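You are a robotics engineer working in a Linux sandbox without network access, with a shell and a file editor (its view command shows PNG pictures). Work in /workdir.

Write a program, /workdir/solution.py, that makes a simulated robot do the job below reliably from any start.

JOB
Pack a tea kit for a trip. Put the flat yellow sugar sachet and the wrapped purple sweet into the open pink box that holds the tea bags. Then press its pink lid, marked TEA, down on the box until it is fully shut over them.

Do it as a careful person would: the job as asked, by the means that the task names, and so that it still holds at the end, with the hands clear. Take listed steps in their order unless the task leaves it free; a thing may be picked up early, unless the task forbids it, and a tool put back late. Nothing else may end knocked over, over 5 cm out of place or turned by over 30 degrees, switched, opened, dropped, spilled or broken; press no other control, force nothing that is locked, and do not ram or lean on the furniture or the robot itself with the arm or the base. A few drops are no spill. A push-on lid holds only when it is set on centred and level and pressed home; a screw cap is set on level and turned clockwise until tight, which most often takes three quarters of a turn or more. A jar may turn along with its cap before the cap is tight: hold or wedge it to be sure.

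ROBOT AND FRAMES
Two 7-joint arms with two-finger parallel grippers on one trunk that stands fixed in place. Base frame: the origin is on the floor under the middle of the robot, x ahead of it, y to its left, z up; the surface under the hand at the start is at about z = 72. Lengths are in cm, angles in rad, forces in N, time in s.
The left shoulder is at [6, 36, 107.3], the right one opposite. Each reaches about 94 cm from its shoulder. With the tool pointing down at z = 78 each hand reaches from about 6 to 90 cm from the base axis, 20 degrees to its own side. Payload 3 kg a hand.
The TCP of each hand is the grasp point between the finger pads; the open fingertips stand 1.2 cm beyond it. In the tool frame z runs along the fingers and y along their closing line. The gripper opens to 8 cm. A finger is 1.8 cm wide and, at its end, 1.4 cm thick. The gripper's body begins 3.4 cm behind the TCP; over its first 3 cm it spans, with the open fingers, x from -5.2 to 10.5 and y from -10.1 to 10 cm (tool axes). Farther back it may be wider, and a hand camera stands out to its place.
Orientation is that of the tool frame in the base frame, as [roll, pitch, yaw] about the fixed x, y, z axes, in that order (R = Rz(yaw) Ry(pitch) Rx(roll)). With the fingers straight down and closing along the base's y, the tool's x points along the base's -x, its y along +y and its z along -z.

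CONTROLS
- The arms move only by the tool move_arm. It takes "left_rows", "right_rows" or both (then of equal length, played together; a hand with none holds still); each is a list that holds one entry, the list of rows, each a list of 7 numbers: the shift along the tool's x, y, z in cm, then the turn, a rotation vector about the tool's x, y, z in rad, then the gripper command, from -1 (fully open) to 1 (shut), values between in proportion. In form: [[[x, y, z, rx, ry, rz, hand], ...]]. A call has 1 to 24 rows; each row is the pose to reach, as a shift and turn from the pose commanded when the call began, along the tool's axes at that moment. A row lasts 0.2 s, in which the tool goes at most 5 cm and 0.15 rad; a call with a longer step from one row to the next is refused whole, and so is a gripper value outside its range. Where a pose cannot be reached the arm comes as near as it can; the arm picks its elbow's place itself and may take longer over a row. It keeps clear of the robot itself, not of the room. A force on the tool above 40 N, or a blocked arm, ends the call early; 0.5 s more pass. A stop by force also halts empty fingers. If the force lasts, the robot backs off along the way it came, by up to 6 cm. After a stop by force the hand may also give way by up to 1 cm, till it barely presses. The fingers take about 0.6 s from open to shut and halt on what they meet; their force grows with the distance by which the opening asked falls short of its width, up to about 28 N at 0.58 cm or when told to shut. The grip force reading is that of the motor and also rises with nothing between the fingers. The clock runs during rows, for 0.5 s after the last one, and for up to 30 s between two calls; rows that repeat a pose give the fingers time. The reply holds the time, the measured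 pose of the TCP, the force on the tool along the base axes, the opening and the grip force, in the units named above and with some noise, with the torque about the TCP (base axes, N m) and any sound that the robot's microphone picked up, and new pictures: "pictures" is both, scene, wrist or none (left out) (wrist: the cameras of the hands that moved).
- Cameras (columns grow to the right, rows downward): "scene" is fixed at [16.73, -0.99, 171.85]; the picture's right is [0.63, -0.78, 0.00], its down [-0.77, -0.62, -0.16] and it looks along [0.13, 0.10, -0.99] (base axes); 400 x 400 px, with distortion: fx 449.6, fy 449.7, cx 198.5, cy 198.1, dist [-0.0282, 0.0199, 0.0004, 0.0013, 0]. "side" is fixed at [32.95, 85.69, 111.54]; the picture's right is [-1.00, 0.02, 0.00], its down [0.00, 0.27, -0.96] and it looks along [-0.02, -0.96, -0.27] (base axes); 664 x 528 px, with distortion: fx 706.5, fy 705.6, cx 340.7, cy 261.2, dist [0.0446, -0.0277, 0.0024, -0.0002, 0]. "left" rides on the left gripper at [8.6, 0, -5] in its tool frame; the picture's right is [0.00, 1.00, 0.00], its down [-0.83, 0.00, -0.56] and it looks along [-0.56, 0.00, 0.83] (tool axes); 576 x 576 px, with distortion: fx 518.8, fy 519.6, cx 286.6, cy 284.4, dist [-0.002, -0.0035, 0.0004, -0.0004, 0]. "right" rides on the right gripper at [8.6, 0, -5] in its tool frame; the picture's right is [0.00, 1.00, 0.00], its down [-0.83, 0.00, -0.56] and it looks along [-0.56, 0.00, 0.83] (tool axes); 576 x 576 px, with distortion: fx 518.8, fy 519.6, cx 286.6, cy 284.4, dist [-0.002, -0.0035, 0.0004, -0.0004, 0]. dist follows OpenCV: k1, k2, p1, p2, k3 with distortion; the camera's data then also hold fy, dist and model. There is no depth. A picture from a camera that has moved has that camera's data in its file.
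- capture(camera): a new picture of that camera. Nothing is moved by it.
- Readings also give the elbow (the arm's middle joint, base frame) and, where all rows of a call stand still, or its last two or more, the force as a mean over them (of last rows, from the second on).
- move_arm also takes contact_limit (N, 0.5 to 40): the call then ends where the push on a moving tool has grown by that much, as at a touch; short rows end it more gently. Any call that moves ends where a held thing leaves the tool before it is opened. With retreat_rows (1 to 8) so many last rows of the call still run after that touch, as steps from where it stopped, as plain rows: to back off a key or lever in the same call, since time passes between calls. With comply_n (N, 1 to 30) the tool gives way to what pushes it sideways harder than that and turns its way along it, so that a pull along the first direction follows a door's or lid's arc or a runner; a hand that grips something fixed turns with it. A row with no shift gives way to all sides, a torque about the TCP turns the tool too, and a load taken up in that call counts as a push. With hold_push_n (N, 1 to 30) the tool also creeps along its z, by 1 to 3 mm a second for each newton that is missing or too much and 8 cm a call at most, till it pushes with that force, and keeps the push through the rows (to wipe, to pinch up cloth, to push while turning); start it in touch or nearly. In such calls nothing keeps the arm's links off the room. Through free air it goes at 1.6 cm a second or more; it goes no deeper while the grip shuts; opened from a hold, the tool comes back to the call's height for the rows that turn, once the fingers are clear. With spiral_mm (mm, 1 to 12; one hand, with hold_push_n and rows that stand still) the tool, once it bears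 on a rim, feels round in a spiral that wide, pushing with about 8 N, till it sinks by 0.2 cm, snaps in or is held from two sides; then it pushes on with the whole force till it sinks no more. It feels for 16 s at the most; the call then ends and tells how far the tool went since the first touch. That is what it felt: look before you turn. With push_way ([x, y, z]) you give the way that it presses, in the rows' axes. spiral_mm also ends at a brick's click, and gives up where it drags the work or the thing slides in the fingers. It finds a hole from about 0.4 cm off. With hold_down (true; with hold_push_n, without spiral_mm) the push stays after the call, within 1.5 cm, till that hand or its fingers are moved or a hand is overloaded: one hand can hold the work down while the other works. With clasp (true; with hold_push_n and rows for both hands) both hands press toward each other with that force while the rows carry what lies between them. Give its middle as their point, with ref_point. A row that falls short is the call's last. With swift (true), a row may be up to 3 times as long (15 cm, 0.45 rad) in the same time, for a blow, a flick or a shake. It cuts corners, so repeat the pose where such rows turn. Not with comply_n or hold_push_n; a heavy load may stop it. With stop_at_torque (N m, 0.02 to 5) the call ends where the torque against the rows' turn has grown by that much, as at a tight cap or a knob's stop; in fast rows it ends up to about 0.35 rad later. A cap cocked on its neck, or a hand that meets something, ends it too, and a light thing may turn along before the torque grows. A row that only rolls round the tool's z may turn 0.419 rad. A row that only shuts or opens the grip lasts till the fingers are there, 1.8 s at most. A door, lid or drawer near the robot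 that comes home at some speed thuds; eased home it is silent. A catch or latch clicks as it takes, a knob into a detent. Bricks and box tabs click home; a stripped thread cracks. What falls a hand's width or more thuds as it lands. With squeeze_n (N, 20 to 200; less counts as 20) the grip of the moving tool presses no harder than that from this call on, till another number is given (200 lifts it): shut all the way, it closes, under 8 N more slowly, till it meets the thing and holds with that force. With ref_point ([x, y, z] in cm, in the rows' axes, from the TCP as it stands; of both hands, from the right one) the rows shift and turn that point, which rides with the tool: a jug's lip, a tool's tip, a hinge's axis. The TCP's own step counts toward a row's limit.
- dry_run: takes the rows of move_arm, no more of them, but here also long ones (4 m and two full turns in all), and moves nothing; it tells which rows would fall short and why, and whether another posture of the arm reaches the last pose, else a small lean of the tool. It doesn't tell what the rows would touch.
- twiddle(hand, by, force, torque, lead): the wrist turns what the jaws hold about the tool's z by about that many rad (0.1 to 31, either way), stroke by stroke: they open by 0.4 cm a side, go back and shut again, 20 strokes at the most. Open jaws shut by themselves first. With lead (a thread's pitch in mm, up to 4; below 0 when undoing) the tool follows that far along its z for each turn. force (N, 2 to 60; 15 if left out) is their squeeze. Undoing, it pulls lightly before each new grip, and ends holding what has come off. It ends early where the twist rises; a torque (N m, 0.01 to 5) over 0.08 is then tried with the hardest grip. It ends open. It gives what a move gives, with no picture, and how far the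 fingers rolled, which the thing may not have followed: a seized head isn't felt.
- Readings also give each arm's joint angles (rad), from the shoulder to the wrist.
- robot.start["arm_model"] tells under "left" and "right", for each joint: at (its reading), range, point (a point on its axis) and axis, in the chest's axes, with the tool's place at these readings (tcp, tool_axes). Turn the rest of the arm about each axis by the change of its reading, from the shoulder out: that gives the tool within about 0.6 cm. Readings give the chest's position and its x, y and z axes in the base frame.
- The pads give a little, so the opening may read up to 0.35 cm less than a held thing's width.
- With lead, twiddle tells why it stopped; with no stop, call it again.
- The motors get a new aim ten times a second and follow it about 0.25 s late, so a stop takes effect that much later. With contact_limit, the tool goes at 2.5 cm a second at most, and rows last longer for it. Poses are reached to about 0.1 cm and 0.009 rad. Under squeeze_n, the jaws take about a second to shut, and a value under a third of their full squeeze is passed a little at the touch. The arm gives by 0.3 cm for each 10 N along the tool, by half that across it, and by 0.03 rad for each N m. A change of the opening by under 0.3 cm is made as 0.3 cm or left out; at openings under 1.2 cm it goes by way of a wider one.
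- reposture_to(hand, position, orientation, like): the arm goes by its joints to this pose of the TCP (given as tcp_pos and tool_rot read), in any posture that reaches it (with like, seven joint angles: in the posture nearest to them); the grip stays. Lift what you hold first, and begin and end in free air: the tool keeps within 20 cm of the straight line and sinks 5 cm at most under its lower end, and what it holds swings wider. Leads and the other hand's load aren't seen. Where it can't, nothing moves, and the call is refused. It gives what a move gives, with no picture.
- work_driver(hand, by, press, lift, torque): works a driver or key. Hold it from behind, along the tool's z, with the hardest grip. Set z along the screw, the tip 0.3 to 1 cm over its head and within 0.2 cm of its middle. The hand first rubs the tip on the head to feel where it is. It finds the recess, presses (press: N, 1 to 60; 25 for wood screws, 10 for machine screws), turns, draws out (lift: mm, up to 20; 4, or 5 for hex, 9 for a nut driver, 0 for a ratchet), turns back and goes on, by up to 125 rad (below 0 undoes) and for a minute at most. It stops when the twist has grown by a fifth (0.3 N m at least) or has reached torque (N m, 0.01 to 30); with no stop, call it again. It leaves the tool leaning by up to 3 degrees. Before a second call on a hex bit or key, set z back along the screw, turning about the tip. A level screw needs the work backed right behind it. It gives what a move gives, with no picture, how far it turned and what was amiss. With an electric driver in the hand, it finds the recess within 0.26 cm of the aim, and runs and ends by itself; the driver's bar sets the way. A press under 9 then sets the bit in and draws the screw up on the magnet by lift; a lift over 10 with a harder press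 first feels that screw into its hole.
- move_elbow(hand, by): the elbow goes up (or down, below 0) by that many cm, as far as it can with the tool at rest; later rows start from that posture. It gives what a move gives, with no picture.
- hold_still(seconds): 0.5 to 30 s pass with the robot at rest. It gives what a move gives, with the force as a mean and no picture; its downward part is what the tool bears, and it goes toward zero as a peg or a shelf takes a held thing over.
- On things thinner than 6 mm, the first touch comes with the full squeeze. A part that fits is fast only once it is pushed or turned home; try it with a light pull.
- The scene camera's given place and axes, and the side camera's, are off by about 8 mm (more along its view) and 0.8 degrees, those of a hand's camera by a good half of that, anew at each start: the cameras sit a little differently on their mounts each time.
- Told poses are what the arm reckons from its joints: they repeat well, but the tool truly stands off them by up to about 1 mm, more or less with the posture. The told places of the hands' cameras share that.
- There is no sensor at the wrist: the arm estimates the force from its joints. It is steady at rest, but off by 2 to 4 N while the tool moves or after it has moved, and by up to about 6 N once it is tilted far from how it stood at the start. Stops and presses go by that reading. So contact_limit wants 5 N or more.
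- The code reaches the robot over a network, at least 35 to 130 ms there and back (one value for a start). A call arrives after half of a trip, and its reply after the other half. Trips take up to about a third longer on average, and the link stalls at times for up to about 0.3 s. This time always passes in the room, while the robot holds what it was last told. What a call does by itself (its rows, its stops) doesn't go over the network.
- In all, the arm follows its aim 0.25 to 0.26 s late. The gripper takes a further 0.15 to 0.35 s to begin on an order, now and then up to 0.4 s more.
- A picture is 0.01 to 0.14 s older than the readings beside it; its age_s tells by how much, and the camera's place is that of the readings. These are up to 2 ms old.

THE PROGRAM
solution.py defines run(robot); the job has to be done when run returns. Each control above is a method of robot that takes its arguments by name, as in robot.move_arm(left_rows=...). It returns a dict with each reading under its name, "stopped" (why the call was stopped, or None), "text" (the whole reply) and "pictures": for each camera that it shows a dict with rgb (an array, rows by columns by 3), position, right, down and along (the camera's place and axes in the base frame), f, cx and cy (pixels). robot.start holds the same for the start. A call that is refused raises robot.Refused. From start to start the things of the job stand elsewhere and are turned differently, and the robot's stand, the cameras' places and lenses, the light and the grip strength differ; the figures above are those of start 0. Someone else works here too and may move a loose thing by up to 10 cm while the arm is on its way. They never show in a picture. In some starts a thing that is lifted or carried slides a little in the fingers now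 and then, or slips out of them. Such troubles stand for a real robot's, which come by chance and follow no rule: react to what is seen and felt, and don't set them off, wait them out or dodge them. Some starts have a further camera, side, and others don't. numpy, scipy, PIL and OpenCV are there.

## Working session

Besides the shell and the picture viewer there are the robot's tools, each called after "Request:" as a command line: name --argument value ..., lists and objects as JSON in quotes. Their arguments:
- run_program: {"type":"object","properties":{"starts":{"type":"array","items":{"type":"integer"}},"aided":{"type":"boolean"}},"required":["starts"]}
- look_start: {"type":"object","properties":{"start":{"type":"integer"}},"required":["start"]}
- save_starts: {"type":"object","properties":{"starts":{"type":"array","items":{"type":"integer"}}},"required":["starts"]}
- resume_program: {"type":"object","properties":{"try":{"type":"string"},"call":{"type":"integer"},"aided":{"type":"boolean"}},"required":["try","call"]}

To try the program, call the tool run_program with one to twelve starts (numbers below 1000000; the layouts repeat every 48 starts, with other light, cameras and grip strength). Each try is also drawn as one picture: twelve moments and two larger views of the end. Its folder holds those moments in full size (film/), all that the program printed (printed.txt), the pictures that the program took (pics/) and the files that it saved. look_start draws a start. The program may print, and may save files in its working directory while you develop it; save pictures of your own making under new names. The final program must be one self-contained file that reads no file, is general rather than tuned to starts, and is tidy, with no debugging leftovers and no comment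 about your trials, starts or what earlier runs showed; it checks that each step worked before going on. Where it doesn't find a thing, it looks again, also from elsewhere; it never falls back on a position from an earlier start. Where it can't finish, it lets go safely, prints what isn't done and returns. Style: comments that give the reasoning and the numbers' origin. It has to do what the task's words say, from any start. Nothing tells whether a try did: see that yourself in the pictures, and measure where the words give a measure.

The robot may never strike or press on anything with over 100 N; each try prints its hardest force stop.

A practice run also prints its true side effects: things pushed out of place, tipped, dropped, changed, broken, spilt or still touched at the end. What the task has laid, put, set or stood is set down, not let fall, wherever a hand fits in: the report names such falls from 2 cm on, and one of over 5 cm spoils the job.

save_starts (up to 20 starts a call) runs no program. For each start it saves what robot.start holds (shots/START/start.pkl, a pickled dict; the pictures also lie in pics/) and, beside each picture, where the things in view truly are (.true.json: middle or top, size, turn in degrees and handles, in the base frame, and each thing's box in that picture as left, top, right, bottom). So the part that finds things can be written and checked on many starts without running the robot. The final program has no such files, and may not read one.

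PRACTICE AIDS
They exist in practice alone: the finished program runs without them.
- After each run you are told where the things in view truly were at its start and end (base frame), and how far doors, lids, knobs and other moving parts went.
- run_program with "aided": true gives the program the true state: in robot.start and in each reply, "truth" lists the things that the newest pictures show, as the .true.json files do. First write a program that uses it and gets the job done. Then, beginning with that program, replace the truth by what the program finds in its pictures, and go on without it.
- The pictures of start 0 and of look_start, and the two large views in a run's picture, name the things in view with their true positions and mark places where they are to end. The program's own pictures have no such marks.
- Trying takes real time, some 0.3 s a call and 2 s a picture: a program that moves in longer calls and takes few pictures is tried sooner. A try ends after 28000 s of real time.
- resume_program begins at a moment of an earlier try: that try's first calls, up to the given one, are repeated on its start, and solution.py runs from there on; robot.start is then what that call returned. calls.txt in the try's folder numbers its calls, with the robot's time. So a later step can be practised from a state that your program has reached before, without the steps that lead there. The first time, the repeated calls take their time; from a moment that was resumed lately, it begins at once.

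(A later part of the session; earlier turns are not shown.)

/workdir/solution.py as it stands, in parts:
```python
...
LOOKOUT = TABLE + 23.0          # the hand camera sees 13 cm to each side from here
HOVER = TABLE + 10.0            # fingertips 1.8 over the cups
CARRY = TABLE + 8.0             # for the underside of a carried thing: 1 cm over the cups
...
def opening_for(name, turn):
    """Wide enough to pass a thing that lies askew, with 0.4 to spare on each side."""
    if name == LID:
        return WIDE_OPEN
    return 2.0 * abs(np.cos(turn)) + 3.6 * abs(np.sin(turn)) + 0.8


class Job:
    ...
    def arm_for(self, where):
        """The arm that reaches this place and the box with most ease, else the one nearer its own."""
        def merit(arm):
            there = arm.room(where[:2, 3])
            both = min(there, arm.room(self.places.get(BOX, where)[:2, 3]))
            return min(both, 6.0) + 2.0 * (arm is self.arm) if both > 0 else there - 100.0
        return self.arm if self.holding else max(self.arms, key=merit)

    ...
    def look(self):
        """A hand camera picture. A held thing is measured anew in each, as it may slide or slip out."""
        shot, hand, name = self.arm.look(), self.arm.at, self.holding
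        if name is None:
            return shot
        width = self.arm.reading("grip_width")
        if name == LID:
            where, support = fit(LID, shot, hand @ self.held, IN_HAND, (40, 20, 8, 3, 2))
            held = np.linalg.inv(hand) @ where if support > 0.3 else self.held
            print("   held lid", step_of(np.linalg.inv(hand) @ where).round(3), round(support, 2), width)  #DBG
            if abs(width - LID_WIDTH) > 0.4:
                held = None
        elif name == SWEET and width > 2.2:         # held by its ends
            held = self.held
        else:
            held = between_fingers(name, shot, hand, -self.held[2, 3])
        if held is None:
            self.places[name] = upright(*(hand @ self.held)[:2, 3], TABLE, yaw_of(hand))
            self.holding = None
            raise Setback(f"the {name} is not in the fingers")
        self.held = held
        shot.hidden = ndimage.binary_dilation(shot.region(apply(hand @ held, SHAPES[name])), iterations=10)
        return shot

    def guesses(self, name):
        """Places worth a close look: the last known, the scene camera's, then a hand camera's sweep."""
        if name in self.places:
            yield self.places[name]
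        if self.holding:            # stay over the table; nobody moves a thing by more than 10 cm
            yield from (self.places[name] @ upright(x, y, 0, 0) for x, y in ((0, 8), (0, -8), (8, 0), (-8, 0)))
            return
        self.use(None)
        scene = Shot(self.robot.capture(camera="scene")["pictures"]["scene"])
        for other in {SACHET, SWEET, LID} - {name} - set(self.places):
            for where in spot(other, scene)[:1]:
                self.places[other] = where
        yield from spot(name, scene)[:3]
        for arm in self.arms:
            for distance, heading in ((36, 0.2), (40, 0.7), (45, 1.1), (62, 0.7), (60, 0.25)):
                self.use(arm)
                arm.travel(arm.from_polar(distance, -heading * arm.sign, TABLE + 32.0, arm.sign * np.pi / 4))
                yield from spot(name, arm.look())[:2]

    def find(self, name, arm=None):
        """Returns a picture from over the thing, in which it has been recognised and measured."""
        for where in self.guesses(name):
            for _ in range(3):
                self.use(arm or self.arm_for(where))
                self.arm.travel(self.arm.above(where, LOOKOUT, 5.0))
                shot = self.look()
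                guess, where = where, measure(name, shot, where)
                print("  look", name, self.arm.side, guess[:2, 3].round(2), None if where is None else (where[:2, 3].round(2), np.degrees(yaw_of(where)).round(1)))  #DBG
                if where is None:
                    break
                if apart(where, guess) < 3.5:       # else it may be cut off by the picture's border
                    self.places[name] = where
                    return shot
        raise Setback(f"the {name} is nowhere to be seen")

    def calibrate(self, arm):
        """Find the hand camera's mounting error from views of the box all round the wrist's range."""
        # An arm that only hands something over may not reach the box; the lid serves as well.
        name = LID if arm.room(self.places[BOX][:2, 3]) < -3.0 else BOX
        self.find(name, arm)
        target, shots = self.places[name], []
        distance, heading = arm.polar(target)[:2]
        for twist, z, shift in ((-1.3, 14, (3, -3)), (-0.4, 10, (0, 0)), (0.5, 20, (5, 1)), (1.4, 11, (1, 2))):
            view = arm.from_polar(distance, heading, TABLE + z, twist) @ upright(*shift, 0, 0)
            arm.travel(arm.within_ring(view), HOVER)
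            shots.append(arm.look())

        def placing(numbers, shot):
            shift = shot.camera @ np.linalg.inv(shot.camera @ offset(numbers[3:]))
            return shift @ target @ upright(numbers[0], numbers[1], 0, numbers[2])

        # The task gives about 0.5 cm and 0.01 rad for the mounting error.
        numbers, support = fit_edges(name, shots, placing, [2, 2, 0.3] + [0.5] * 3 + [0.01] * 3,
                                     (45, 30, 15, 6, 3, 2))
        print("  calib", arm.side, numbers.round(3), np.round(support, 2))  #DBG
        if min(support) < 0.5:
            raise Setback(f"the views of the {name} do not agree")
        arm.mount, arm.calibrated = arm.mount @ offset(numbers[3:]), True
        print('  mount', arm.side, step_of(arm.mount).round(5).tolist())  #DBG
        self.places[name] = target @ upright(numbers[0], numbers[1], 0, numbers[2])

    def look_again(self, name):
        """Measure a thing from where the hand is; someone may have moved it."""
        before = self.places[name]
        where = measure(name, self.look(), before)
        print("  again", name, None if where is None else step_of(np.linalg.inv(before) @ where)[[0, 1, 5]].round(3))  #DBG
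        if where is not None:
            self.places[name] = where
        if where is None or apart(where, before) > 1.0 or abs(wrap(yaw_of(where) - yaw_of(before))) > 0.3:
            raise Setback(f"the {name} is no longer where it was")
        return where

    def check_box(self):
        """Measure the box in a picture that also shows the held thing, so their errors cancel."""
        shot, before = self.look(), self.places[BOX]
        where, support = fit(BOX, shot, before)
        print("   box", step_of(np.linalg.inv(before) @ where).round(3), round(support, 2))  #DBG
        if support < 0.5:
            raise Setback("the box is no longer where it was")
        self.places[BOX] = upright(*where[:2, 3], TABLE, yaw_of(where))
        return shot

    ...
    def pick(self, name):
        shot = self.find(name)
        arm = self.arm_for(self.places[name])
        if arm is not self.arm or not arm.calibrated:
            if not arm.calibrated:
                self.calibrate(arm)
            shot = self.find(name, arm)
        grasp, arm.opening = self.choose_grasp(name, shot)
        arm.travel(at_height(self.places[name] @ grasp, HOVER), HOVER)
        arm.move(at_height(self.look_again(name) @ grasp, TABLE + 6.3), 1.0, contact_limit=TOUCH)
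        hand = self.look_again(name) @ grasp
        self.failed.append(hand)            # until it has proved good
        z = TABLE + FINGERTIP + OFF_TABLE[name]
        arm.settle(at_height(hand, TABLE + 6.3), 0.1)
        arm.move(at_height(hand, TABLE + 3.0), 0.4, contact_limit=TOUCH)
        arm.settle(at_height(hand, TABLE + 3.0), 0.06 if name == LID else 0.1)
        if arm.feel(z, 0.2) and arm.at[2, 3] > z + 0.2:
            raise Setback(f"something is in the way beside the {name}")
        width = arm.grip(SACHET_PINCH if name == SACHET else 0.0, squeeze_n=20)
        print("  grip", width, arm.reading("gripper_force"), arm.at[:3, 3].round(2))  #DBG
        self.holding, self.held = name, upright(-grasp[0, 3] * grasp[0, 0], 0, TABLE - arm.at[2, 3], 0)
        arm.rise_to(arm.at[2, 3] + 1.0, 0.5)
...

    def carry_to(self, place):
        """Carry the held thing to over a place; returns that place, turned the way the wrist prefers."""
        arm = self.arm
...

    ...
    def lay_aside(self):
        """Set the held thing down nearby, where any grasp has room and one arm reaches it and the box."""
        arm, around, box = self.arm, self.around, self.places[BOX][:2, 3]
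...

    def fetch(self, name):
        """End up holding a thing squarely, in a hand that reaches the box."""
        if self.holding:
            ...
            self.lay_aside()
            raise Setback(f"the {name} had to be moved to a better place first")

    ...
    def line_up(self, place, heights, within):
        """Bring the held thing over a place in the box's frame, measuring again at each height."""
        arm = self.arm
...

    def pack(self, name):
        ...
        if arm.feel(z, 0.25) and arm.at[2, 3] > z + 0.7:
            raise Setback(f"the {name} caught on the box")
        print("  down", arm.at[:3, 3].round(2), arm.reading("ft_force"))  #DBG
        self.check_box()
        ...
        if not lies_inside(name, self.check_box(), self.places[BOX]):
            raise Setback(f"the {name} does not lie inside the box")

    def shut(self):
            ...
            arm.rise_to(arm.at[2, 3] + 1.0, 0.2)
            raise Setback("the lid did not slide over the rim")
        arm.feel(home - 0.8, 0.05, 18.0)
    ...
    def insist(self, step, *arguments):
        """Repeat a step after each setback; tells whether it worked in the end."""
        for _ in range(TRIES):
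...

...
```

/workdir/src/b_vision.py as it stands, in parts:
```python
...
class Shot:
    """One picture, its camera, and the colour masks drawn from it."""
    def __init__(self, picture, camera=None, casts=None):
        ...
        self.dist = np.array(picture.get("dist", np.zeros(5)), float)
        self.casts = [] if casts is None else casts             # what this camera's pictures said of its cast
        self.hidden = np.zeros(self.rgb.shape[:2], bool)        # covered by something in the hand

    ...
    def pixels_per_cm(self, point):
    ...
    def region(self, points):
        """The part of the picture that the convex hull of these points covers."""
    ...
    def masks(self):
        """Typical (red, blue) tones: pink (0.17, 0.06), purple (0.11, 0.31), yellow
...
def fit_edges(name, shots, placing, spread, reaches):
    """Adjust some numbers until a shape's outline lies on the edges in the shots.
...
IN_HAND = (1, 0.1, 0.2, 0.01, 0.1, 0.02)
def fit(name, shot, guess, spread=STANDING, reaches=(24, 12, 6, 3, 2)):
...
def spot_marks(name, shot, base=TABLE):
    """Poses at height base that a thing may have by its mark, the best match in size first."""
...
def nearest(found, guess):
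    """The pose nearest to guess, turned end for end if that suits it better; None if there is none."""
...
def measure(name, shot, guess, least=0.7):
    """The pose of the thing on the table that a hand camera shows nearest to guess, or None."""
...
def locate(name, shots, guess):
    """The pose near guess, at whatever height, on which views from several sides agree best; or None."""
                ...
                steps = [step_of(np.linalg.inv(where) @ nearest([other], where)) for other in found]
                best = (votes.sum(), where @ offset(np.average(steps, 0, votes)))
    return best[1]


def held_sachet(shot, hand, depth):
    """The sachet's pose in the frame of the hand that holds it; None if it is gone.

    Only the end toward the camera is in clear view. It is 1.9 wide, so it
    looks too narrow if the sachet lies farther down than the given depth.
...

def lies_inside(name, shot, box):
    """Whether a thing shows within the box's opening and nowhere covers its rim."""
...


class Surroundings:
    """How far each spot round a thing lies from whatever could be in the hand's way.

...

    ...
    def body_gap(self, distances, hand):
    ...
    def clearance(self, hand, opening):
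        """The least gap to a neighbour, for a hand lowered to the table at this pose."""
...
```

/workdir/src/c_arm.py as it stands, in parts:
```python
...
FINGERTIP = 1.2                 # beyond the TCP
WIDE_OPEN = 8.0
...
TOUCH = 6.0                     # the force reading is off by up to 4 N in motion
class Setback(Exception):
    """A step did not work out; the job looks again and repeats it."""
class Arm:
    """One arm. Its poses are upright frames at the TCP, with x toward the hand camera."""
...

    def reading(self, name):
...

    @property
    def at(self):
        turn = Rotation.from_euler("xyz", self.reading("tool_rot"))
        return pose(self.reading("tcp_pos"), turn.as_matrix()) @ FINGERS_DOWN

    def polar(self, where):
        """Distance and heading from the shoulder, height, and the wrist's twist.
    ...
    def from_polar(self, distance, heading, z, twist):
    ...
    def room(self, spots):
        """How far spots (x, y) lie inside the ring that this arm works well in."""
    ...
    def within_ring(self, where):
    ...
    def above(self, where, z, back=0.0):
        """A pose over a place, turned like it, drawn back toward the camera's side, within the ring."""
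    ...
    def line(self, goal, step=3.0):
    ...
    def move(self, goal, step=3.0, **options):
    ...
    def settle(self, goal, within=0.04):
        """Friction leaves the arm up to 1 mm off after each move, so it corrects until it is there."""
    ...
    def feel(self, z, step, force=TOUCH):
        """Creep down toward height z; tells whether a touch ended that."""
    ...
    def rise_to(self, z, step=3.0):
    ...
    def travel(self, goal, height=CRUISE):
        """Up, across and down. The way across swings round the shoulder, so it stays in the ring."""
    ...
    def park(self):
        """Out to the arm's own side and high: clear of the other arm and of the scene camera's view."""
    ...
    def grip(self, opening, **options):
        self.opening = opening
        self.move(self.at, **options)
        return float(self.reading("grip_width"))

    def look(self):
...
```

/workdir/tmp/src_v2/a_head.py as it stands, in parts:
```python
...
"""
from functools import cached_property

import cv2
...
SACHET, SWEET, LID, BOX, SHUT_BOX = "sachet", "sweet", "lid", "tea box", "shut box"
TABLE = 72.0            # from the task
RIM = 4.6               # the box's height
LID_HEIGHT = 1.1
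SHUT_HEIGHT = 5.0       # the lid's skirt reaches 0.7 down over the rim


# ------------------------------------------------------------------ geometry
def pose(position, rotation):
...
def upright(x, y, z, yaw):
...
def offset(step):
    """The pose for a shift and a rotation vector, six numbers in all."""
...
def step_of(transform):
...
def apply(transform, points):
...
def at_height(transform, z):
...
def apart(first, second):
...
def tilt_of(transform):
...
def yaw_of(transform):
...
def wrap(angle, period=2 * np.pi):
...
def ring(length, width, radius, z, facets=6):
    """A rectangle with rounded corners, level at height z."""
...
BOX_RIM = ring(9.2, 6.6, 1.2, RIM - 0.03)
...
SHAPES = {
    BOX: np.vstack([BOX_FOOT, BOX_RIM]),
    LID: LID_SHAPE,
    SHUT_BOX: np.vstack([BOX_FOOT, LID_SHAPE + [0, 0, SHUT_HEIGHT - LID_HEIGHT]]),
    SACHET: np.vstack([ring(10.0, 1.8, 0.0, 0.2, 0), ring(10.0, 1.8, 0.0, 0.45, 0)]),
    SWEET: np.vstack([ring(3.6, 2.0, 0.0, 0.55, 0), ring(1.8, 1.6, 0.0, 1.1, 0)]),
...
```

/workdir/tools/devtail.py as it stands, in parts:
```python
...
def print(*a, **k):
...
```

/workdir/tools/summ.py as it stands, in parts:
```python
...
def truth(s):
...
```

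```bash
cd /workdir && cat > src/d_job.py <<'EOF'
# ----------------------------------------------------------------------- job

LOOKOUT = TABLE + 23.0          # the hand camera sees 13 cm to each side from here
HOVER = TABLE + 10.0            # fingertips 1.8 over the cups
CARRY = TABLE + 8.0             # for the underside of a carried thing: 1 cm over the cups
TRIES = 12

# The fingertips' height over the table. Low gives the pads most of a thing's
# side; high lets the hand's body, 4.6 above them, pass over the shut sugar box.
LOW_TIPS, HIGH_TIPS = 0.18, 0.55
SACHET_PINCH = 1.3              # holds the soft, 1.7 wide sachet with under 2 N; more would crush it
# What the pads read with a thing between them. The sweet is 1.1 thick, 1.85 wide and 3.6 long.
GRIP_WIDTHS = {SACHET: (1.0, 2.2), SWEET: (0.7, 4.0), LID: (6.95, 7.75)}

# Grasps as a shift along the thing and a turn against it. Up to 0.9 rad the
# closing fingers turn a small thing into line. The others are a last resort.
GRASPS = {
    SACHET: [(0, turn) for turn in (0, -0.3, 0.3)] + [(shift, 0) for shift in (-2.0, 2.0, -3.5, 3.5)],
    SWEET: [(0, turn) for turn in (0, -0.25, 0.25, -0.5, 0.5, -0.9, 0.9, -1.25, 1.25, np.pi / 2)],
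    LID: [(shift, 0) for shift in (0, -1.5, 1.5, -2.8, 2.8)],
}

# Where things go, in the box's frame. The sachet only fits along a diagonal;
# the sweet goes on the tea bags beside it, with the fingers clear of the walls.
# The tea bags reach up to 2.8 and the sachet on them to 3.5.
IN_BOX = {SACHET: upright(0, 0, 2.9, np.radians(30)), SWEET: upright(-1.45, 0.85, 3.4, np.radians(62))}


class NotFound(Setback):
    """A search of the whole table was in vain."""


def opening_for(name, turn):
    """Wide enough to pass a thing that lies askew, with 0.4 to spare on each side."""
    if name == LID:
        return WIDE_OPEN
    return 2.0 * abs(np.cos(turn)) + 3.6 * abs(np.sin(turn)) + 0.8


class Job:
    def __init__(self, robot):
        self.robot = robot
        self.arms = [Arm(robot, "left"), Arm(robot, "right")]
        self.arm = None             # the one at work; the other is parked
        self.places = {}            # where each thing was last seen
        self.first_seen = {}        # (x, y) at which each thing was first found
        self.holding = None         # the name of the thing in the hand
        self.held = None            # its pose in the hand's frame
        self.around = None          # the surroundings from which it was taken
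        self.failed = []            # hand poses that met something or missed
        self.contents = set()       # what has been seen in the box; None if that may have changed

    def use(self, arm):
        for other in self.arms:
            if other is not arm:
                other.park()
        self.arm = arm

    def arm_for(self, where):
        """The arm that reaches this place and the box with most ease, else the one nearer its own."""
        box = self.places.get(BOX, where)

        def merit(arm):
            there = arm.room(where[:2, 3])
            both = min(there, arm.room(box[:2, 3]))
            staying = (arm is self.arm) * (6.0 if apart(where, box) < 12.0 else 2.0)
            return min(both, 6.0) + staying if both > 0 else there - 100.0
        return self.arm if self.holding else max(self.arms, key=merit)

    def off_table(self, spots):
        """How far spots lie outside the area that is known to be table.

        Its edge does not show against the dark floor, but it must reach round the things that stood on it.
        """
        known = np.array(list(self.first_seen.values()))
        return np.maximum(np.maximum(known.min(0) - spots, spots - known.max(0) - [8.0, 0.0]), 0).max(-1)

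    # ------------------------------------------------------------ looking

    def look(self):
        """A hand camera picture. A held thing is checked anew in each, as it may slide or slip out."""
        shot, hand, name = self.arm.look(), self.arm.at, self.holding
        if name is None:
            return shot
        held = self.held
        if name == LID:
            where, support = fit(LID, shot, hand @ held, IN_HAND, (40, 20, 8, 3, 2))
            held = np.linalg.inv(hand) @ where if support > 0.3 else held
            print("   held lid", step_of(np.linalg.inv(hand) @ where).round(3), round(support, 2), self.arm.width)  #DBG
        elif name == SACHET:
            held = held_sachet(shot, hand, -held[2, 3])
        self.check_hold(held is not None)
        self.held = held
        shot.hidden = ndimage.binary_dilation(shot.region(apply(hand @ held, SHAPES[name])), iterations=10)
        return shot

    def check_hold(self, seen=True):
        name = self.holding
        if not seen or not GRIP_WIDTHS[name][0] < self.arm.width < GRIP_WIDTHS[name][1]:
            self.let_go()           # of whatever else the fingers may have caught
            raise Setback(f"the {name} is not in the fingers")

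    def guesses(self, name):
        """Places worth a close look: the last known, the scene camera's, then a hand camera's sweep."""
        if name in self.places:
            yield self.places[name]
        if self.holding:            # stay over the table; nobody moves a thing by more than 10 cm
            yield from (self.places[name] @ upright(x, y, 0, 0) for x, y in ((0, 8), (0, -8), (8, 0), (-8, 0)))
            return
        self.use(None)
        scene = Shot(self.robot.capture(camera="scene")["pictures"]["scene"])
        for other in {SACHET, SWEET, LID} - {name} - set(self.places):
            for where in spot(other, scene)[:1]:
                self.places[other] = where
        yield from spot(name, scene)[:3]
        if name != BOX:             # the scene camera misses what lies on or against the box
            yield from (self.places[BOX] @ upright(0, y, 0, 0) for y in (5, -5))
        for arm in self.arms:
            for distance, heading in ((36, 0.2), (40, 0.7), (45, 1.1), (62, 0.7), (60, 0.25)):
                self.use(arm)
                arm.travel(arm.from_polar(distance, -heading * arm.sign, TABLE + 32.0, arm.sign * np.pi / 4))
                yield from spot(name, arm.look())[:2]

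    def find(self, name, arm=None):
        """Returns a picture from over the thing, in which it has been recognised and measured."""
        for where in self.guesses(name):
            for _ in range(3):
                self.use(arm or self.arm_for(where))
                self.arm.travel(self.arm.above(where, LOOKOUT, 5.0))
                shot = self.look()
                guess, where = where, measure(name, shot, where)
                if where is None and name == LID:       # fallen on or against the box, it is known by its label
                    labels = spot_marks(LID, shot, TABLE + 3.0)
                    where = nearest([label for label in labels if apart(label, self.places[BOX]) < 11.0], guess)
                print("  look", name, self.arm.side, guess[:2, 3].round(2), None if where is None else (where[:3, 3].round(2), np.degrees(yaw_of(where)).round(1)))  #DBG
                if where is None:
                    break
                if apart(where, guess) < 3.5:           # else it may be cut off by the picture's border
                    self.places[name] = where
                    self.first_seen.setdefault(name, where[:2, 3])
                    return shot
        raise NotFound(f"the {name} is nowhere to be seen")

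    def calibrate(self, arm):
        """Find the hand camera's mounting error from views of the box all round the wrist's range."""
        # An arm that only hands something over may not reach the box; the lid serves as well.
        name = LID if arm.room(self.places[BOX][:2, 3]) < -3.0 else BOX
        self.find(name, arm)
        target, shots = self.places[name], []
        distance, heading = arm.polar(target)[:2]
        for twist, z, shift in ((-1.3, 14, (3, -3)), (-0.4, 10, (0, 0)), (0.5, 20, (5, 1)), (1.4, 11, (1, 2))):
            view = arm.from_polar(distance, heading, TABLE + z, twist) @ upright(*shift, 0, 0)
            arm.travel(arm.within_ring(view), HOVER)
            shots.append(arm.look())

        def placing(numbers, shot):
            shift = shot.camera @ np.linalg.inv(shot.camera @ offset(numbers[3:]))
            return shift @ target @ upright(numbers[0], numbers[1], 0, numbers[2])

        # The task gives about 0.5 cm and 0.01 rad for the mounting error.
        numbers, support = fit_edges(name, shots, placing, [2, 2, 0.3] + [0.5] * 3 + [0.01] * 3,
                                     (45, 30, 15, 6, 3, 2))
        print("  calib", arm.side, numbers.round(3), np.round(support, 2))  #DBG
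        if min(support) < 0.5:
            raise Setback(f"the views of the {name} do not agree")
        arm.mount, arm.calibrated = arm.mount @ offset(numbers[3:]), True
        print('  mount', arm.side, step_of(arm.mount).round(5).tolist())  #DBG
        self.places[name] = target @ upright(numbers[0], numbers[1], 0, numbers[2])

    def views_round(self, name):
        """Pictures of a thing from four sides, by the calibrated camera of the arm that is to handle it."""
        shots = [self.find(name)]
        arm = self.arm_for(self.places[name])
        if arm is not self.arm or not arm.calibrated:
            if not arm.calibrated:
                self.calibrate(arm)
            shots = [self.find(name, arm)]
        first = arm.polar(arm.at)[3]
        for twist in sorted(wrap(first + np.pi / 2 * np.arange(1, 4)), key=lambda twist: -twist * np.sign(first)):
            view = arm.from_polar(*arm.polar(self.places[name])[:2], LOOKOUT, np.clip(twist, -2.5, 2.5))
            arm.travel(arm.within_ring(view @ upright(3.0, 0, 0, 0)))
            shots.append(arm.look())
        return shots

    def survey(self, name):
        """Find how a thing lies, which after a slip need not be flat on the table, and what is round it."""
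        shots = self.views_round(name)
        guess = self.places[name]
        flat = [measure(LID, shot, guess) for shot in shots] if name == LID else []
        where = nearest([where for where in flat if where is not None], guess)
        if where is None:
            where = locate(name, shots, guess)
        print("  survey", name, None if where is None else (where[:3, 3].round(2), np.degrees(yaw_of(where)).round(1)), sum(w is not None for w in flat))  #DBG
        if where is None:
            raise Setback(f"the views of the {name} do not agree")
        self.places[name] = where if where[2, 3] > TABLE + 0.7 else at_height(where, TABLE)
        self.around = Surroundings(name, self.places[name], self.places[BOX], shots)

    def look_again(self, name):
        """Measure a thing on the table from where the hand is; someone may have moved it."""
        before = self.places[name]
        where = measure(name, self.look(), before, 0.5)
        print("  again", name, None if where is None else step_of(np.linalg.inv(before) @ where)[[0, 1, 5]].round(3))  #DBG
        if where is not None:
            self.places[name] = where
        if where is None or apart(where, before) > 1.0 or abs(wrap(yaw_of(where) - yaw_of(before))) > 0.3:
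            raise Setback(f"the {name} is no longer where it was")
        return where

    def check_box(self):
        """Measure the box in a picture that also shows the held thing, so their errors cancel."""
        shot, before = self.look(), self.places[BOX]
        where, support = fit(BOX, shot, before)
        print("   box", step_of(np.linalg.inv(before) @ where).round(3), round(support, 2))  #DBG
        if support < 0.5:
            raise Setback("the box is no longer where it was")
        self.places[BOX] = upright(*where[:2, 3], TABLE, yaw_of(where))

    def is_packed(self, name):
        if self.contents is None:
            shots = self.views_round(BOX)
            self.contents = {thing for thing in IN_BOX if lies_inside(thing, shots, self.places[BOX])}
        return name in self.contents

    # ------------------------------------------------------------ picking

    def drawbacks(self, hand):
        """What speaks against a hand pose, in cm of clearance: a twisted wrist, or failures there."""
        twist = abs(self.arm.polar(hand)[3])
        failures = sum(abs(step_of(np.linalg.inv(hand) @ old)[[0, 1, 5]] / [1, 1, 0.15]).max() < 1
                       for old in self.failed)
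        return 0.02 * twist + 10.0 * (twist > 2.6) + 0.3 * failures

    def choose_grasp(self, name):
        """The plainest grasp with room for the hand: its merit, its pose in the thing's frame, its opening."""
        where, options = self.places[name], []
        for (shift, turn), flip in product(GRASPS[name], (0, np.pi)):
            grasp, opening = upright(shift, 0, 0, turn + flip), opening_for(name, turn)
            gap = self.around.clearance(where @ grasp, opening) if where[2, 3] < TABLE + 2.5 else np.inf
            merit = min(gap, 0.4) - 0.05 * abs(shift) - 0.25 * abs(turn) - self.drawbacks(where @ grasp)
            options.append((merit, grasp, opening))
        return max(options, key=lambda option: option[0])

    def choose_push(self, name):
        """The push along one of a thing's axes that best frees it: the hand's first and last pose, or None."""
        around, where, options = self.around, self.places[name], []
        half = SHAPES[name][:, :2].max(0)
        for quarter, side, twist, length in product(range(4), (0, -0.7, 0.7), np.pi / 2 * np.arange(4), (3, 5, 7, 9)):
            way, rear = where @ upright(0, 0, 0, quarter * np.pi / 2), half[quarter % 2]
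            path = [way @ upright(x - rear, side, 0, twist) for x in np.linspace(-2.3, length - 1.2, 4)]
            gap = min(*(around.clearance(hand, 0.0) for hand in path),
                      around.gap(around.to_any, way, 0, length + rear, 0, 0))
            end = way @ upright(length, 0, 0, -quarter * np.pi / 2)
            freed = around.gap(around.to_any, end, -half[0], half[0], -half[1], half[1])
            merit = (5 * (min(gap, 0.4) - self.drawbacks(path[0])) + min(freed, 3.2) - 0.15 * length
                     - abs(side) - 3 * self.off_table(end[:2, 3]))
            if gap > -0.1:
                options.append((merit, path[0], path[-1]))
        print("  push", len(options), *[(round(o[0], 2), o[1][:2, 3].round(1), o[2][:2, 3].round(1)) for o in sorted(options, key=lambda o: -o[0])[:1]])  #DBG
        return max(options, key=lambda option: option[0])[1:] if options else None

    def push_free(self, name, first, last):
        arm = self.arm
        # A leaning lid is met just under its middle.
        z = FINGERTIP + max(self.places[name][2, 3] - 0.3, TABLE + (LOW_TIPS if name == SACHET else HIGH_TIPS))
        self.failed.append(first)
        arm.opening = 0.0
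        arm.travel(at_height(first, HOVER), HOVER)
        arm.move(at_height(first, z), 0.2, contact_limit=TOUCH)
        arm.move(at_height(last, z), 0.3, contact_limit=TOUCH)
        arm.move(at_height(last @ offset(step_of(np.linalg.inv(last) @ first) * 0.1), z + 0.3))
        arm.rise_to(HOVER, 1.0)
        self.places[name] = pose(self.places[name][:3, 3] + 0.8 * (last - first)[:3, 3], self.places[name][:3, :3])

    def pick(self, name):
        self.survey(name)
        arm, base = self.arm, self.places[name][2, 3]
        merit, grasp, opening = self.choose_grasp(name)
        print("  grasp", step_of(grasp)[[0, 5]].round(2), round(merit, 2))  #DBG
        leaning = name == LID and TABLE < base < TABLE + 3.5        # on top of the box it is at 3.9 or more
        push = self.choose_push(name) if leaning or merit < -0.4 else None
        if push:
            self.push_free(name, *push)
            raise Setback(f"the {name} had to be pushed free first")

        arm.opening = opening
        arm.travel(at_height(self.places[name] @ grasp, HOVER), HOVER)
        if base == TABLE:
            arm.move(at_height(self.look_again(name) @ grasp, TABLE + 6.3), 1.0, contact_limit=TOUCH)
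            arm.settle(at_height(self.look_again(name) @ grasp, TABLE + 6.3), 0.1)
        hand = self.places[name] @ grasp
        self.failed.append(hand)            # until it has proved good
        arm.move(at_height(hand, base + 3.0), 0.4, contact_limit=TOUCH)
        arm.settle(at_height(hand, base + 3.0), 0.06 if name == LID else 0.1)
        if base == TABLE:
            overhangs = name == SWEET and self.around.body_gap(self.around.to_any, hand) < 0.4
            z = TABLE + FINGERTIP + (HIGH_TIPS if overhangs else LOW_TIPS)
            if arm.feel(z, 0.2) and arm.at[2, 3] > z + 0.3:
                raise Setback(f"something is in the way beside the {name}")
        elif arm.feel(base + FINGERTIP - 0.3, 0.05):        # whatever it lies on may stop the fingers
            arm.rise_to(arm.at[2, 3] + 0.1)
        arm.grip(SACHET_PINCH if name == SACHET else 0.0, squeeze_n=20)
        print("  grip", arm.width, arm.reading("gripper_force"), arm.at[:3, 3].round(2))  #DBG
        self.holding, self.held = name, upright(-grasp[0, 3] * grasp[0, 0], 0, base - arm.at[2, 3], 0)
        self.check_hold()
        arm.rise_to(arm.at[2, 3] + 1.0, 0.5)
        self.look()
        self.failed.pop()

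    def carry_to(self, place):
        """Carry the held thing to over a place; returns that place, turned the way the wrist prefers."""
        arm = self.arm
        if abs(arm.polar(place @ np.linalg.inv(self.held))[3]) > np.pi / 2:
            place = place @ upright(0, 0, 0, np.pi)
        goal = at_height(place, CARRY) @ np.linalg.inv(self.held)
        arm.travel(goal, goal[2, 3])
        return place

    def let_go(self):
        arm, name = self.arm, self.holding
        self.places[name] = upright(*(arm.at @ self.held)[:2, 3], TABLE, yaw_of(arm.at))
        self.holding = None
        if name in IN_BOX and apart(self.places[name], self.places[BOX]) < 12.0:
            self.contents = None
        arm.grip(min(arm.width + 0.7, WIDE_OPEN))
        arm.rise_to(max(arm.at[2, 3] + 2.0, TABLE + 7.0), 1.0)

    def lay_aside(self):
        """Set the held thing down nearby, where any grasp has room and one arm reaches it and the box."""
        arm, around, box = self.arm, self.around, self.places[BOX][:2, 3]
        spots = around.spots
        onward = np.max([np.minimum(other.room(spots), other.room(box) + 3.0) for other in self.arms], 0)
        # The hand's body reaches 10.5 from its middle, the lid with the fingers 7, the box 5.3.
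        margin = np.min([around.to_tall - 10.5, around.to_any - 7.0, np.linalg.norm(spots - box, axis=-1) - 12.3,
                         arm.room(spots), onward, np.full(onward.shape, 2.5)], 0)
        merit = (margin - 0.02 * np.linalg.norm(spots - self.places[self.holding][:2, 3], axis=-1)
                 - 10 * self.off_table(spots))
        spot = spots.reshape(-1, 2)[merit.argmax()]
        print("  aside", spot.round(1), merit.max().round(2))  #DBG
        place = self.carry_to(upright(*spot, TABLE, yaw_of(arm.at)))
        self.look()
        arm.move(at_height(place, TABLE + 1.0) @ np.linalg.inv(self.held), 0.5, contact_limit=TOUCH)
        arm.feel(arm.at[2, 3] - 0.95, 0.05)
        self.let_go()

    def fetch(self, name):
        """End up holding a thing squarely, in a hand that reaches the box."""
        if self.holding:
            self.find(BOX)
        else:
            self.pick(name)
        # A sachet that was taken off a slope may hang askew; so does a sweet held by its ends.
        askew = {SACHET: self.places[name][2, 3] > TABLE, SWEET: self.arm.width > 2.2, LID: False}[name]
        if askew or abs(self.held[0, 3]) > 1.2 or self.arm.room(self.places[BOX][:2, 3]) < 0:
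            self.lay_aside()
            raise Setback(f"the {name} had to be moved to a better place first")

    # ------------------------------------------------------------ packing

    def line_up(self, place, heights, within):
        """Bring the held thing over a place in the box's frame, measuring again at each height."""
        arm = self.arm
        place = np.linalg.inv(self.places[BOX]) @ self.carry_to(self.places[BOX] @ place)
        for height in heights:
            self.check_box()
            goal = at_height(self.places[BOX] @ place, TABLE + height) @ np.linalg.inv(self.held)
            arm.move(goal, 1.0, contact_limit=TOUCH)
        arm.settle(goal, within)
        return place

    def pack(self, name):
        if self.is_packed(name):
            return
        self.fetch(name)
        arm = self.arm
        self.line_up(IN_BOX[name], (RIM + 1.0, RIM + 1.0), 0.06)
        z = TABLE + IN_BOX[name][2, 3] - self.held[2, 3]
        if arm.feel(z, 0.25) and arm.at[2, 3] > z + 0.7:
            raise Setback(f"the {name} caught on the box")
        print("  down", arm.at[:3, 3].round(2), arm.reading("ft_force"))  #DBG
        self.check_box()
        self.let_go()
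        if not self.is_packed(name):
            raise Setback(f"the {name} does not lie inside the box")

    def shut(self):
        self.fetch(LID)
        arm = self.arm
        place = self.line_up(np.eye(4), (RIM + 0.5, RIM + 0.3), 0.04)
        for _ in range(3):
            self.check_box()
            # Seen from this side, a lid that sits true seems 0.045 short of the box's middle.
            aim = at_height(self.places[BOX] @ place, TABLE + RIM + 0.3) @ upright(-0.045, 0, 0, 0)
            error = step_of(np.linalg.inv(arm.at @ self.held) @ aim)
            print("  aim", error.round(3))  #DBG
            arm.settle(aim @ np.linalg.inv(self.held))
            if abs(error * [1, 1, 0, 3, 3, 4]).max() < 0.07:
                break
        home = TABLE + SHUT_HEIGHT - LID_HEIGHT
        arm.snapped = False
        touched = arm.feel(home - self.held[2, 3] - 0.3, 0.05)
        self.check_box()
        lid = arm.at @ self.held
        print("  seat", touched, lid[:3, 3].round(2), tilt_of(lid).round(3), step_of(np.linalg.inv(lid) @ self.places[BOX] @ place)[[0, 1, 5]].round(3))  #DBG
        # The skirt slides on freely to 0.2 above home; riding on the rim it stays 0.45 higher.
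        if not arm.snapped and (not touched or lid[2, 3] > home + 0.4 or tilt_of(lid) > 0.025):
            arm.rise_to(arm.at[2, 3] + 1.0, 0.2)
            raise Setback("the lid did not slide over the rim")
        arm.feel(arm.at[2, 3] - 1.0, 0.05, 18.0)
        print("  press", (arm.at @ self.held)[:3, 3].round(2), arm.snapped)  #DBG
        self.let_go()
        if not arm.snapped:
            self.press_lid()

    def press_lid(self):
        """Press on the lid's middle with the shut fingers, and feel how high it then stands."""
        arm, top = self.arm, TABLE + SHUT_HEIGHT + FINGERTIP
        arm.grip(0.0)
        arm.move(at_height(nearest([self.places[BOX]], arm.at), top + 1.0), 0.5, contact_limit=TOUCH)
        touched = arm.feel(top - 1.2, 0.05, 25.0)
        height = arm.at[2, 3]
        print("  fingertips", touched, round(height - top, 3), arm.snapped)  #DBG
        arm.rise_to(HOVER, 1.0)
        if not arm.snapped and not (touched and abs(height - top) < 0.15):
            raise Setback("the lid is not fully shut")

    # ------------------------------------------------------------ the whole

    def insist(self, step, *arguments):
        """Repeat a step after each setback; tells whether it worked in the end."""
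        searches = 0
        for _ in range(TRIES):
            try:
                step(*arguments)
                return True
            except (Setback, self.robot.Refused) as why:
                print(f"Setback: {why}.")
                searches += isinstance(why, NotFound)
            self.withdraw()
            if searches == 2:
                break
        return False

    def withdraw(self):
        """Note on the spot whether a held thing is still there, then go straight up."""
        if self.holding:
            with suppress(Setback, self.robot.Refused):
                self.look()
        if self.arm and self.arm.at[2, 3] < HOVER:
            with suppress(Setback, self.robot.Refused):
                self.arm.rise_to(HOVER, 1.0)

    def finish(self):
        if self.holding:
            self.insist(self.lay_aside)
        self.insist(self.use, None)


def run(robot):
    job = Job(robot)
    if not job.insist(job.find, BOX):
        print("Not done: the open tea box was not found, so nothing is packed.")
    elif not job.insist(job.pack, SACHET):
        print("Not done: the sachet and the sweet are not packed and the box is not shut.")
    elif not job.insist(job.pack, SWEET):
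        print("Not done: the sweet is not packed and the box is not shut.")
    elif not job.insist(job.pack, SACHET):          # does nothing unless the sweet has dislodged it
        print("Not done: the sachet has come out again and the box is not shut.")
    elif not job.insist(job.shut):
        print("Not done: the sachet and the sweet are packed, but the box is not shut.")
    else:
        print("Done: the sachet and the sweet are in the tea box and its lid is shut.")
    job.finish()
EOF
python3 - <<'EOF'
p='/workdir/src/b_vision.py'; s=open(p).read()
a=s.index('def lies_inside('); b=s.index('class Surroundings')
s=s[:a]+'''def lies_inside(name, shots, box):
    """Whether a thing shows within the box's opening and lies nowhere on its rim.

    A wall may hide it from all sides but one, and from one side it may seem to cover the rim.
    """
    within, over = [], []
    for shot in shots:
        where = fit(BOX, shot, box)[0]
        opening = shot.region(apply(where, ring(8.6, 6.0, 0.9, RIM)))
        rim = shot.region(apply(where, BOX_RIM)) & ~shot.region(apply(where, ring(8.8, 6.2, 1.0, RIM)))
        mask = shot.masks[name]
        if name == SWEET and rim.any():         # the box's light tints it pink, so it is judged against the rim
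            red, blue, _ = shot.tones
            mask = ndimage.binary_opening((blue - red > np.median((blue - red)[rim]) + 0.12)
                                          & (blue > np.median(blue[rim]) + 0.08))
        pixel_area = shot.pixels_per_cm(where[:3, 3] + [0, 0, RIM]) ** -2
        within.append((mask & opening).sum() * pixel_area)
        over.append((mask & rim).sum() * pixel_area)
    print("   inside", name, np.round(within, 2), np.round(over, 3))  #DBG
    return max(within) > (4.0 if name == SACHET else 0.7) and sum(area > 0.05 for area in over) < 2


'''+s[b:]
s=s.replace('''                best = (votes.sum(), where @ offset(np.average(steps, 0, votes)))
    return best[1]
''','''                best = (votes.sum(), where @ offset(np.average(steps, 0, votes)))
    where = best[1]
    if name == LID and where is not None and where[2, 3] > TABLE + 3.5:       # on the box: its outline is clear
        step, _ = fit_edges(LID, shots, lambda step, _: where @ offset(step), [0.3] * 3 + [0.1] * 3, (14, 8, 4, 2))
        print("   on box", where[:3, 3].round(2), step.round(3), np.round(_, 2))  #DBG
        return where @ upright(*step[:3], step[5])
    return where
''')
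open(p,'w').write(s)
p='/workdir/src/c_arm.py'; s=open(p).read()
s=s.replace('''    def polar(self, where):''','''    @property
    def width(self):
        return float(self.reading("grip_width"))

    def polar(self, where):''')
s=s.replace('''        self.move(self.at, **options)
        return float(self.reading("grip_width"))
''','''        self.move(self.at, **options)
''')
open(p,'w').write(s)
p='/workdir/src/a_head.py'; s=open(p).read()
s=s.replace("from functools import cached_property\n","from contextlib import suppress\nfrom functools import cached_property\nfrom itertools import product\n")
open(p,'w').write(s)
EOF
cat > tools/build.sh <<'EOF'
#!/bin/bash
# usage: build.sh [final | extra.py ...]
cd /workdir
if [ "$1" = final ]; then cat src/[a-z]_*.py | grep -v '#DBG$' | python3 -c "import sys;print(sys.stdin.read().rstrip())" > solution.py
else cat src/[a-z]_*.py "$@" tools/devtail.py > solution.py; fi
python3 -m py_compile solution.py && wc -l solution.py
EOF
tools/build.sh /dev/null; python3 -m pyflakes solution.py 2>&1 | head
cd tools; python3 - <<'EOF'
from summ import truth
import numpy as np
o=[]
for s in range(32):
    T={t['name']:t for t in truth(s) if 'centre' in t}
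    if 'pink tea box' in T and 'pink sugar box' in T: o.append(round(float(np.linalg.norm(np.array(T['pink tea box']['centre'][:2])-T['pink sugar box']['centre'][:2])),1))
print(o)
EOF
```

```text
1135 solution.py
python3.13: No module named pyflakes
[35.4, 30.1, 24.5, 33.2, 21.7, 29.4, 40.1, 32.9, 48.2, 30.5, 43.0, 17.8, 14.4, 17.3, 38.1, 48.1, 32.9, 31.7, 37.5, 39.0, 33.7, 35.4, 35.1, 34.3, 29.4, 23.1, 33.5, 43.3, 19.0, 23.8, 29.1]
```

```bash
cd /workdir && python3 - <<'EOF'
p='/workdir/src/d_job.py'; s=open(p).read()
s=s.replace('''            raise Setback(f"the views of the {name} do not agree")
        self.places[name] = where if''','''            raise Setback(f"the views of the {name} do not agree")
        if name == LID and where[2, 3] > ON_BOX and apart(where, self.places[BOX]) > 6.0:
            raise NotFound("the lid in view belongs to another box")
        self.places[name] = where if''')
s=s.replace("TABLE < base < TABLE + 3.5        # on top of the box it is at 3.9 or more","TABLE < base < ON_BOX")
open(p,'w').write(s)
p='/workdir/src/b_vision.py'; s=open(p).read()
s=s.replace("where[2, 3] > TABLE + 3.5:       # on the box: its outline is clear","where[2, 3] > ON_BOX:        # there its outline stands clear")
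open(p,'w').write(s)
p='/workdir/src/a_head.py'; s=open(p).read()
s=s.replace("""down over the rim
""","""down over the rim
ON_BOX = TABLE + 3.5    # a lid's middle lies at 3.9 or more on the box, at 2 to 3 leaning against it
""")
open(p,'w').write(s)
EOF
tools/build.sh /dev/null
```

```text
1138 solution.py
```

Request:
run_program --starts '[1,20,8,15]' --aided true

```text
start 1: the program ran to its end; ended at 352 s after 182 calls; force stops 0; side effects: none; picture: runs/017_start1/film.png
truly, at the start (base frame, cm): yellow sugar sachet middle [35.0, -10.0, 72.3]; pink tea box top [33.6, 14.6, 72.3], turned -49.0 degrees; wrapped sweet middle [26.5, -18.7, 72.5], turned 171.0 degrees; pink tea box middle [33.6, 14.6, 74.3], turned -49.0 degrees; pink sugar box lid middle [56.5, -5.0, 76.5], turned 28.0 degrees; gold-banded cup middle [49.2, 27.8, 75.5], turned 165.0 degrees; pink sugar box middle [56.5, -5.0, 74.3], turned 28.0 degrees; lid middle [65.0, -31.0, 93.0], turned -90.0 degrees; gold-banded cup middle [51.6, 17.6, 75.5], turned 175.0 degrees; pink tea box lid middle [34.0, 29.0, 72.5], turned -90.0 degrees; sponge middle [52.0, -28.0, 73.6]; tea bag middle [33.6, 14.6, 74.4]; water bottle middle [65.0, -31.0, 82.6], turned -90.0 degrees; tea bag middle [33.6, 14.6, 73.6]; small paper scrap middle [65.4, 42.7, 72.1], its own corners [[64.9, 43.8, 72.1], [64.9, 41.6, 72.1], [65.9, 41.6, 72.1], [65.9, 43.8, 72.0]], 100% lying open; tea bag middle [33.6, 14.6, 72.8]
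truly, at the end (base frame, cm): yellow sugar sachet middle [33.3, 14.3, 75.1]; pink tea box top [33.3, 14.4, 72.3], turned -50.0 degrees; wrapped sweet middle [33.8, 12.1, 75.2], turned -160.0 degrees; pink tea box middle [33.3, 14.4, 74.3], turned -50.0 degrees; teaspoon middle [55.0, -46.0, 72.7], turned 3.0 degrees; teaspoon middle [54.0, -41.0, 72.7], turned -1.0 degrees; lid middle [65.0, -31.0, 93.0], turned -90.0 degrees; gold-banded cup middle [49.2, 27.8, 75.5], turned 165.0 degrees; water bottle middle [65.0, -31.0, 82.6], turned -90.0 degrees; sponge middle [52.0, -28.0, 73.6]
truly, parts that move: kettle base contact slides from 0 (shut) to 4 (open) mm: -0 at the start, -0 to -0 on the way, -0 at the end
Setback: the right arm was stopped: stopped in row 3 (right hand): the held thing left the tool; the commanded pose is now the measured one.
Done: the sachet and the sweet are in the tea box and its lid is shut.

start 20: the program ran to its end; ended at 241 s after 131 calls; force stops 0; side effects: none; picture: runs/017_start20/film.png
truly, at the start (base frame, cm): yellow sugar sachet middle [35.0, -5.0, 72.3]; pink tea box top [23.8, 21.3, 72.3], turned -69.0 degrees; wrapped sweet middle [43.6, -5.9, 72.5], turned -57.0 degrees; pink tea box middle [23.8, 21.3, 74.3], turned -69.0 degrees; gold-banded cup middle [49.2, 32.9, 75.5], turned 165.0 degrees; lid middle [65.0, -26.0, 93.0], turned -90.0 degrees; pink sugar box lid middle [56.5, 0.0, 76.5], turned 28.0 degrees; pink tea box lid middle [34.0, 34.0, 72.5], turned -90.0 degrees; pink sugar box middle [56.5, 0.0, 74.3], turned 28.0 degrees; small paper scrap middle [65.4, 47.7, 72.1], its own corners [[64.9, 48.8, 72.1], [64.9, 46.6, 72.1], [65.9, 46.6, 72.1], [65.9, 48.8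, 72.0]], 100% lying open; gold-banded cup middle [51.6, 22.6, 75.5], turned 175.0 degrees; kettle base contact middle [76.5, -3.0, 74.6], slid to -0.0 (shut 0.0, open 0.4); water bottle middle [65.0, -26.0, 82.6], turned -90.0 degrees; black kettle base middle [76.5, -3.0, 73.2], turned -90.0 degrees; black napkin holder middle [67.5, 16.5, 75.7], turned -140.0 degrees; sponge middle [52.0, -23.0, 73.6]
truly, at the end (base frame, cm): yellow sugar sachet middle [23.5, 21.3, 75.2]; pink tea box top [23.6, 21.3, 72.3], turned -68.0 degrees; wrapped sweet middle [23.4, 19.0, 75.0], turned -27.0 degrees; pink tea box middle [23.6, 21.3, 74.3], turned -68.0 degrees; gold-banded cup middle [49.2, 32.9, 75.5], turned 165.0 degrees; small paper scrap middle [65.4, 47.7, 72.1], its own corners [[64.9, 48.8, 72.1], [64.9, 46.6, 72.1], [65.9, 46.6, 72.1], [65.9, 48.8, 72.0]], 100% lying open; teaspoon middle [54.0, -36.0, 72.7], turned -1.0 degrees; lid middle [65.0, -26.0, 93.0], turned -90.0 degrees
truly, parts that move: kettle base contact slides from 0 (shut) to 4 (open) mm: -0 at the start, -0 to -0 on the way, -0 at the end
Setback: the sachet is not in the fingers.
Done: the sachet and the sweet are in the tea box and its lid is shut.

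start 8: the program ran to its end; ended at 361 s after 183 calls; force stops 0; side effects: none; picture: runs/017_start8/film.png
truly, at the start (base frame, cm): yellow sugar sachet middle [40.0, -20.0, 72.3]; pink tea box top [28.2, 19.8, 72.3], turned 142.0 degrees; wrapped sweet middle [53.3, -18.6, 72.5], turned 99.0 degrees; pink tea box middle [28.2, 19.8, 74.3], turned 142.0 degrees; pink sugar box lid middle [61.5, -15.0, 76.5], turned 28.0 degrees; pink sugar box middle [61.5, -15.0, 74.3], turned 28.0 degrees; lid middle [70.0, -41.0, 93.0], turned -90.0 degrees; gold-banded cup middle [54.2, 17.8, 75.5], turned 165.0 degrees; gold-banded cup middle [56.6, 7.6, 75.5], turned 175.0 degrees; water bottle middle [70.0, -41.0, 82.6], turned -90.0 degrees; small paper scrap middle [70.4, 32.7, 72.1], its own corners [[69.9, 33.8, 72.1], [69.9, 31.6, 72.1], [70.9, 31.6, 72.1], [70.9, 33.8, 72.0]], 100% lying open; sponge middle [57.0, -38.0, 73.6]; black napkin holder middle [72.5, 1.5, 75.7], turned -140.0 degrees; pink tea box lid middle [39.0, 19.0, 72.5], turned -90.0 degrees; kettle base contact middle [81.5, -18.0, 74.6], slid to -0.0 (shut 0.0, open 0.4); black kettle base middle [81.5, -18.0, 73.2], turned -90.0 degrees
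truly, at the end (base frame, cm): yellow sugar sachet middle [28.3, 19.8, 75.1]; pink tea box top [28.3, 19.9, 72.3], turned 142.0 degrees; wrapped sweet middle [28.8, 18.0, 75.4], turned 20.0 degrees; pink tea box middle [28.3, 19.9, 74.3], turned 142.0 degrees; lid middle [70.0, -41.0, 93.0], turned -90.0 degrees; teaspoon middle [60.0, -56.0, 72.7], turned 3.0 degrees; teaspoon middle [59.0, -51.0, 72.7], turned -1.0 degrees; sponge middle [57.0, -38.0, 73.6]; water bottle middle [70.0, -41.0, 82.6], turned -90.0 degrees
truly, parts that move: kettle base contact slides from 0 (shut) to 4 (open) mm: -0 at the start, -0 to -0 on the way, -0 at the end
Setback: the sweet had to be moved to a better place first.
Setback: the lid had to be moved to a better place first.
Done: the sachet and the sweet are in the tea box and its lid is shut.

start 15: the program ran to its end; ended at 312 s after 165 calls; force stops 0; side effects: none; picture: runs/017_start15/film.png
truly, at the start (base frame, cm): yellow sugar sachet middle [55.0, -15.0, 72.3]; pink tea box top [43.1, 24.6, 72.3], turned -42.0 degrees; wrapped sweet middle [47.1, -23.1, 72.5], turned -52.0 degrees; pink tea box middle [43.1, 24.6, 74.3], turned -42.0 degrees; pink tea box lid middle [54.0, 24.0, 72.5], turned -90.0 degrees; gold-banded cup middle [69.2, 22.8, 75.5], turned 165.0 degrees; tea bag middle [43.1, 24.6, 74.4]; tea bag middle [43.1, 24.6, 73.6]; gold-banded cup middle [71.6, 12.6, 75.5], turned 175.0 degrees; pink sugar box lid middle [76.5, -10.0, 76.5], turned 28.0 degrees; pink sugar box middle [76.5, -10.0, 74.3], turned 28.0 degrees; small paper scrap middle [85.4, 37.7, 72.1], its own corners [[84.9, 38.8, 72.1], [84.9, 36.6, 72.1], [85.9, 36.6, 72.1], [85.9, 38.8, 72.0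]], 100% lying open
truly, at the end (base frame, cm): yellow sugar sachet middle [43.2, 24.5, 75.1]; pink tea box top [43.2, 24.6, 72.3], turned -42.0 degrees; wrapped sweet middle [43.5, 22.7, 75.4], turned 19.0 degrees; pink tea box middle [43.2, 24.6, 74.3], turned -42.0 degrees; pink tea box lid middle [43.2, 24.6, 76.5], turned -42.0 degrees; tea bag middle [43.2, 24.6, 74.3]
truly, parts that move: kettle base contact slides from 0 (shut) to 4 (open) mm: -0 at the start, -0 to -0 on the way, -0 at the end
Setback: the lid had to be moved to a better place first.
Done: the sachet and the sweet are in the tea box and its lid is shut.
```

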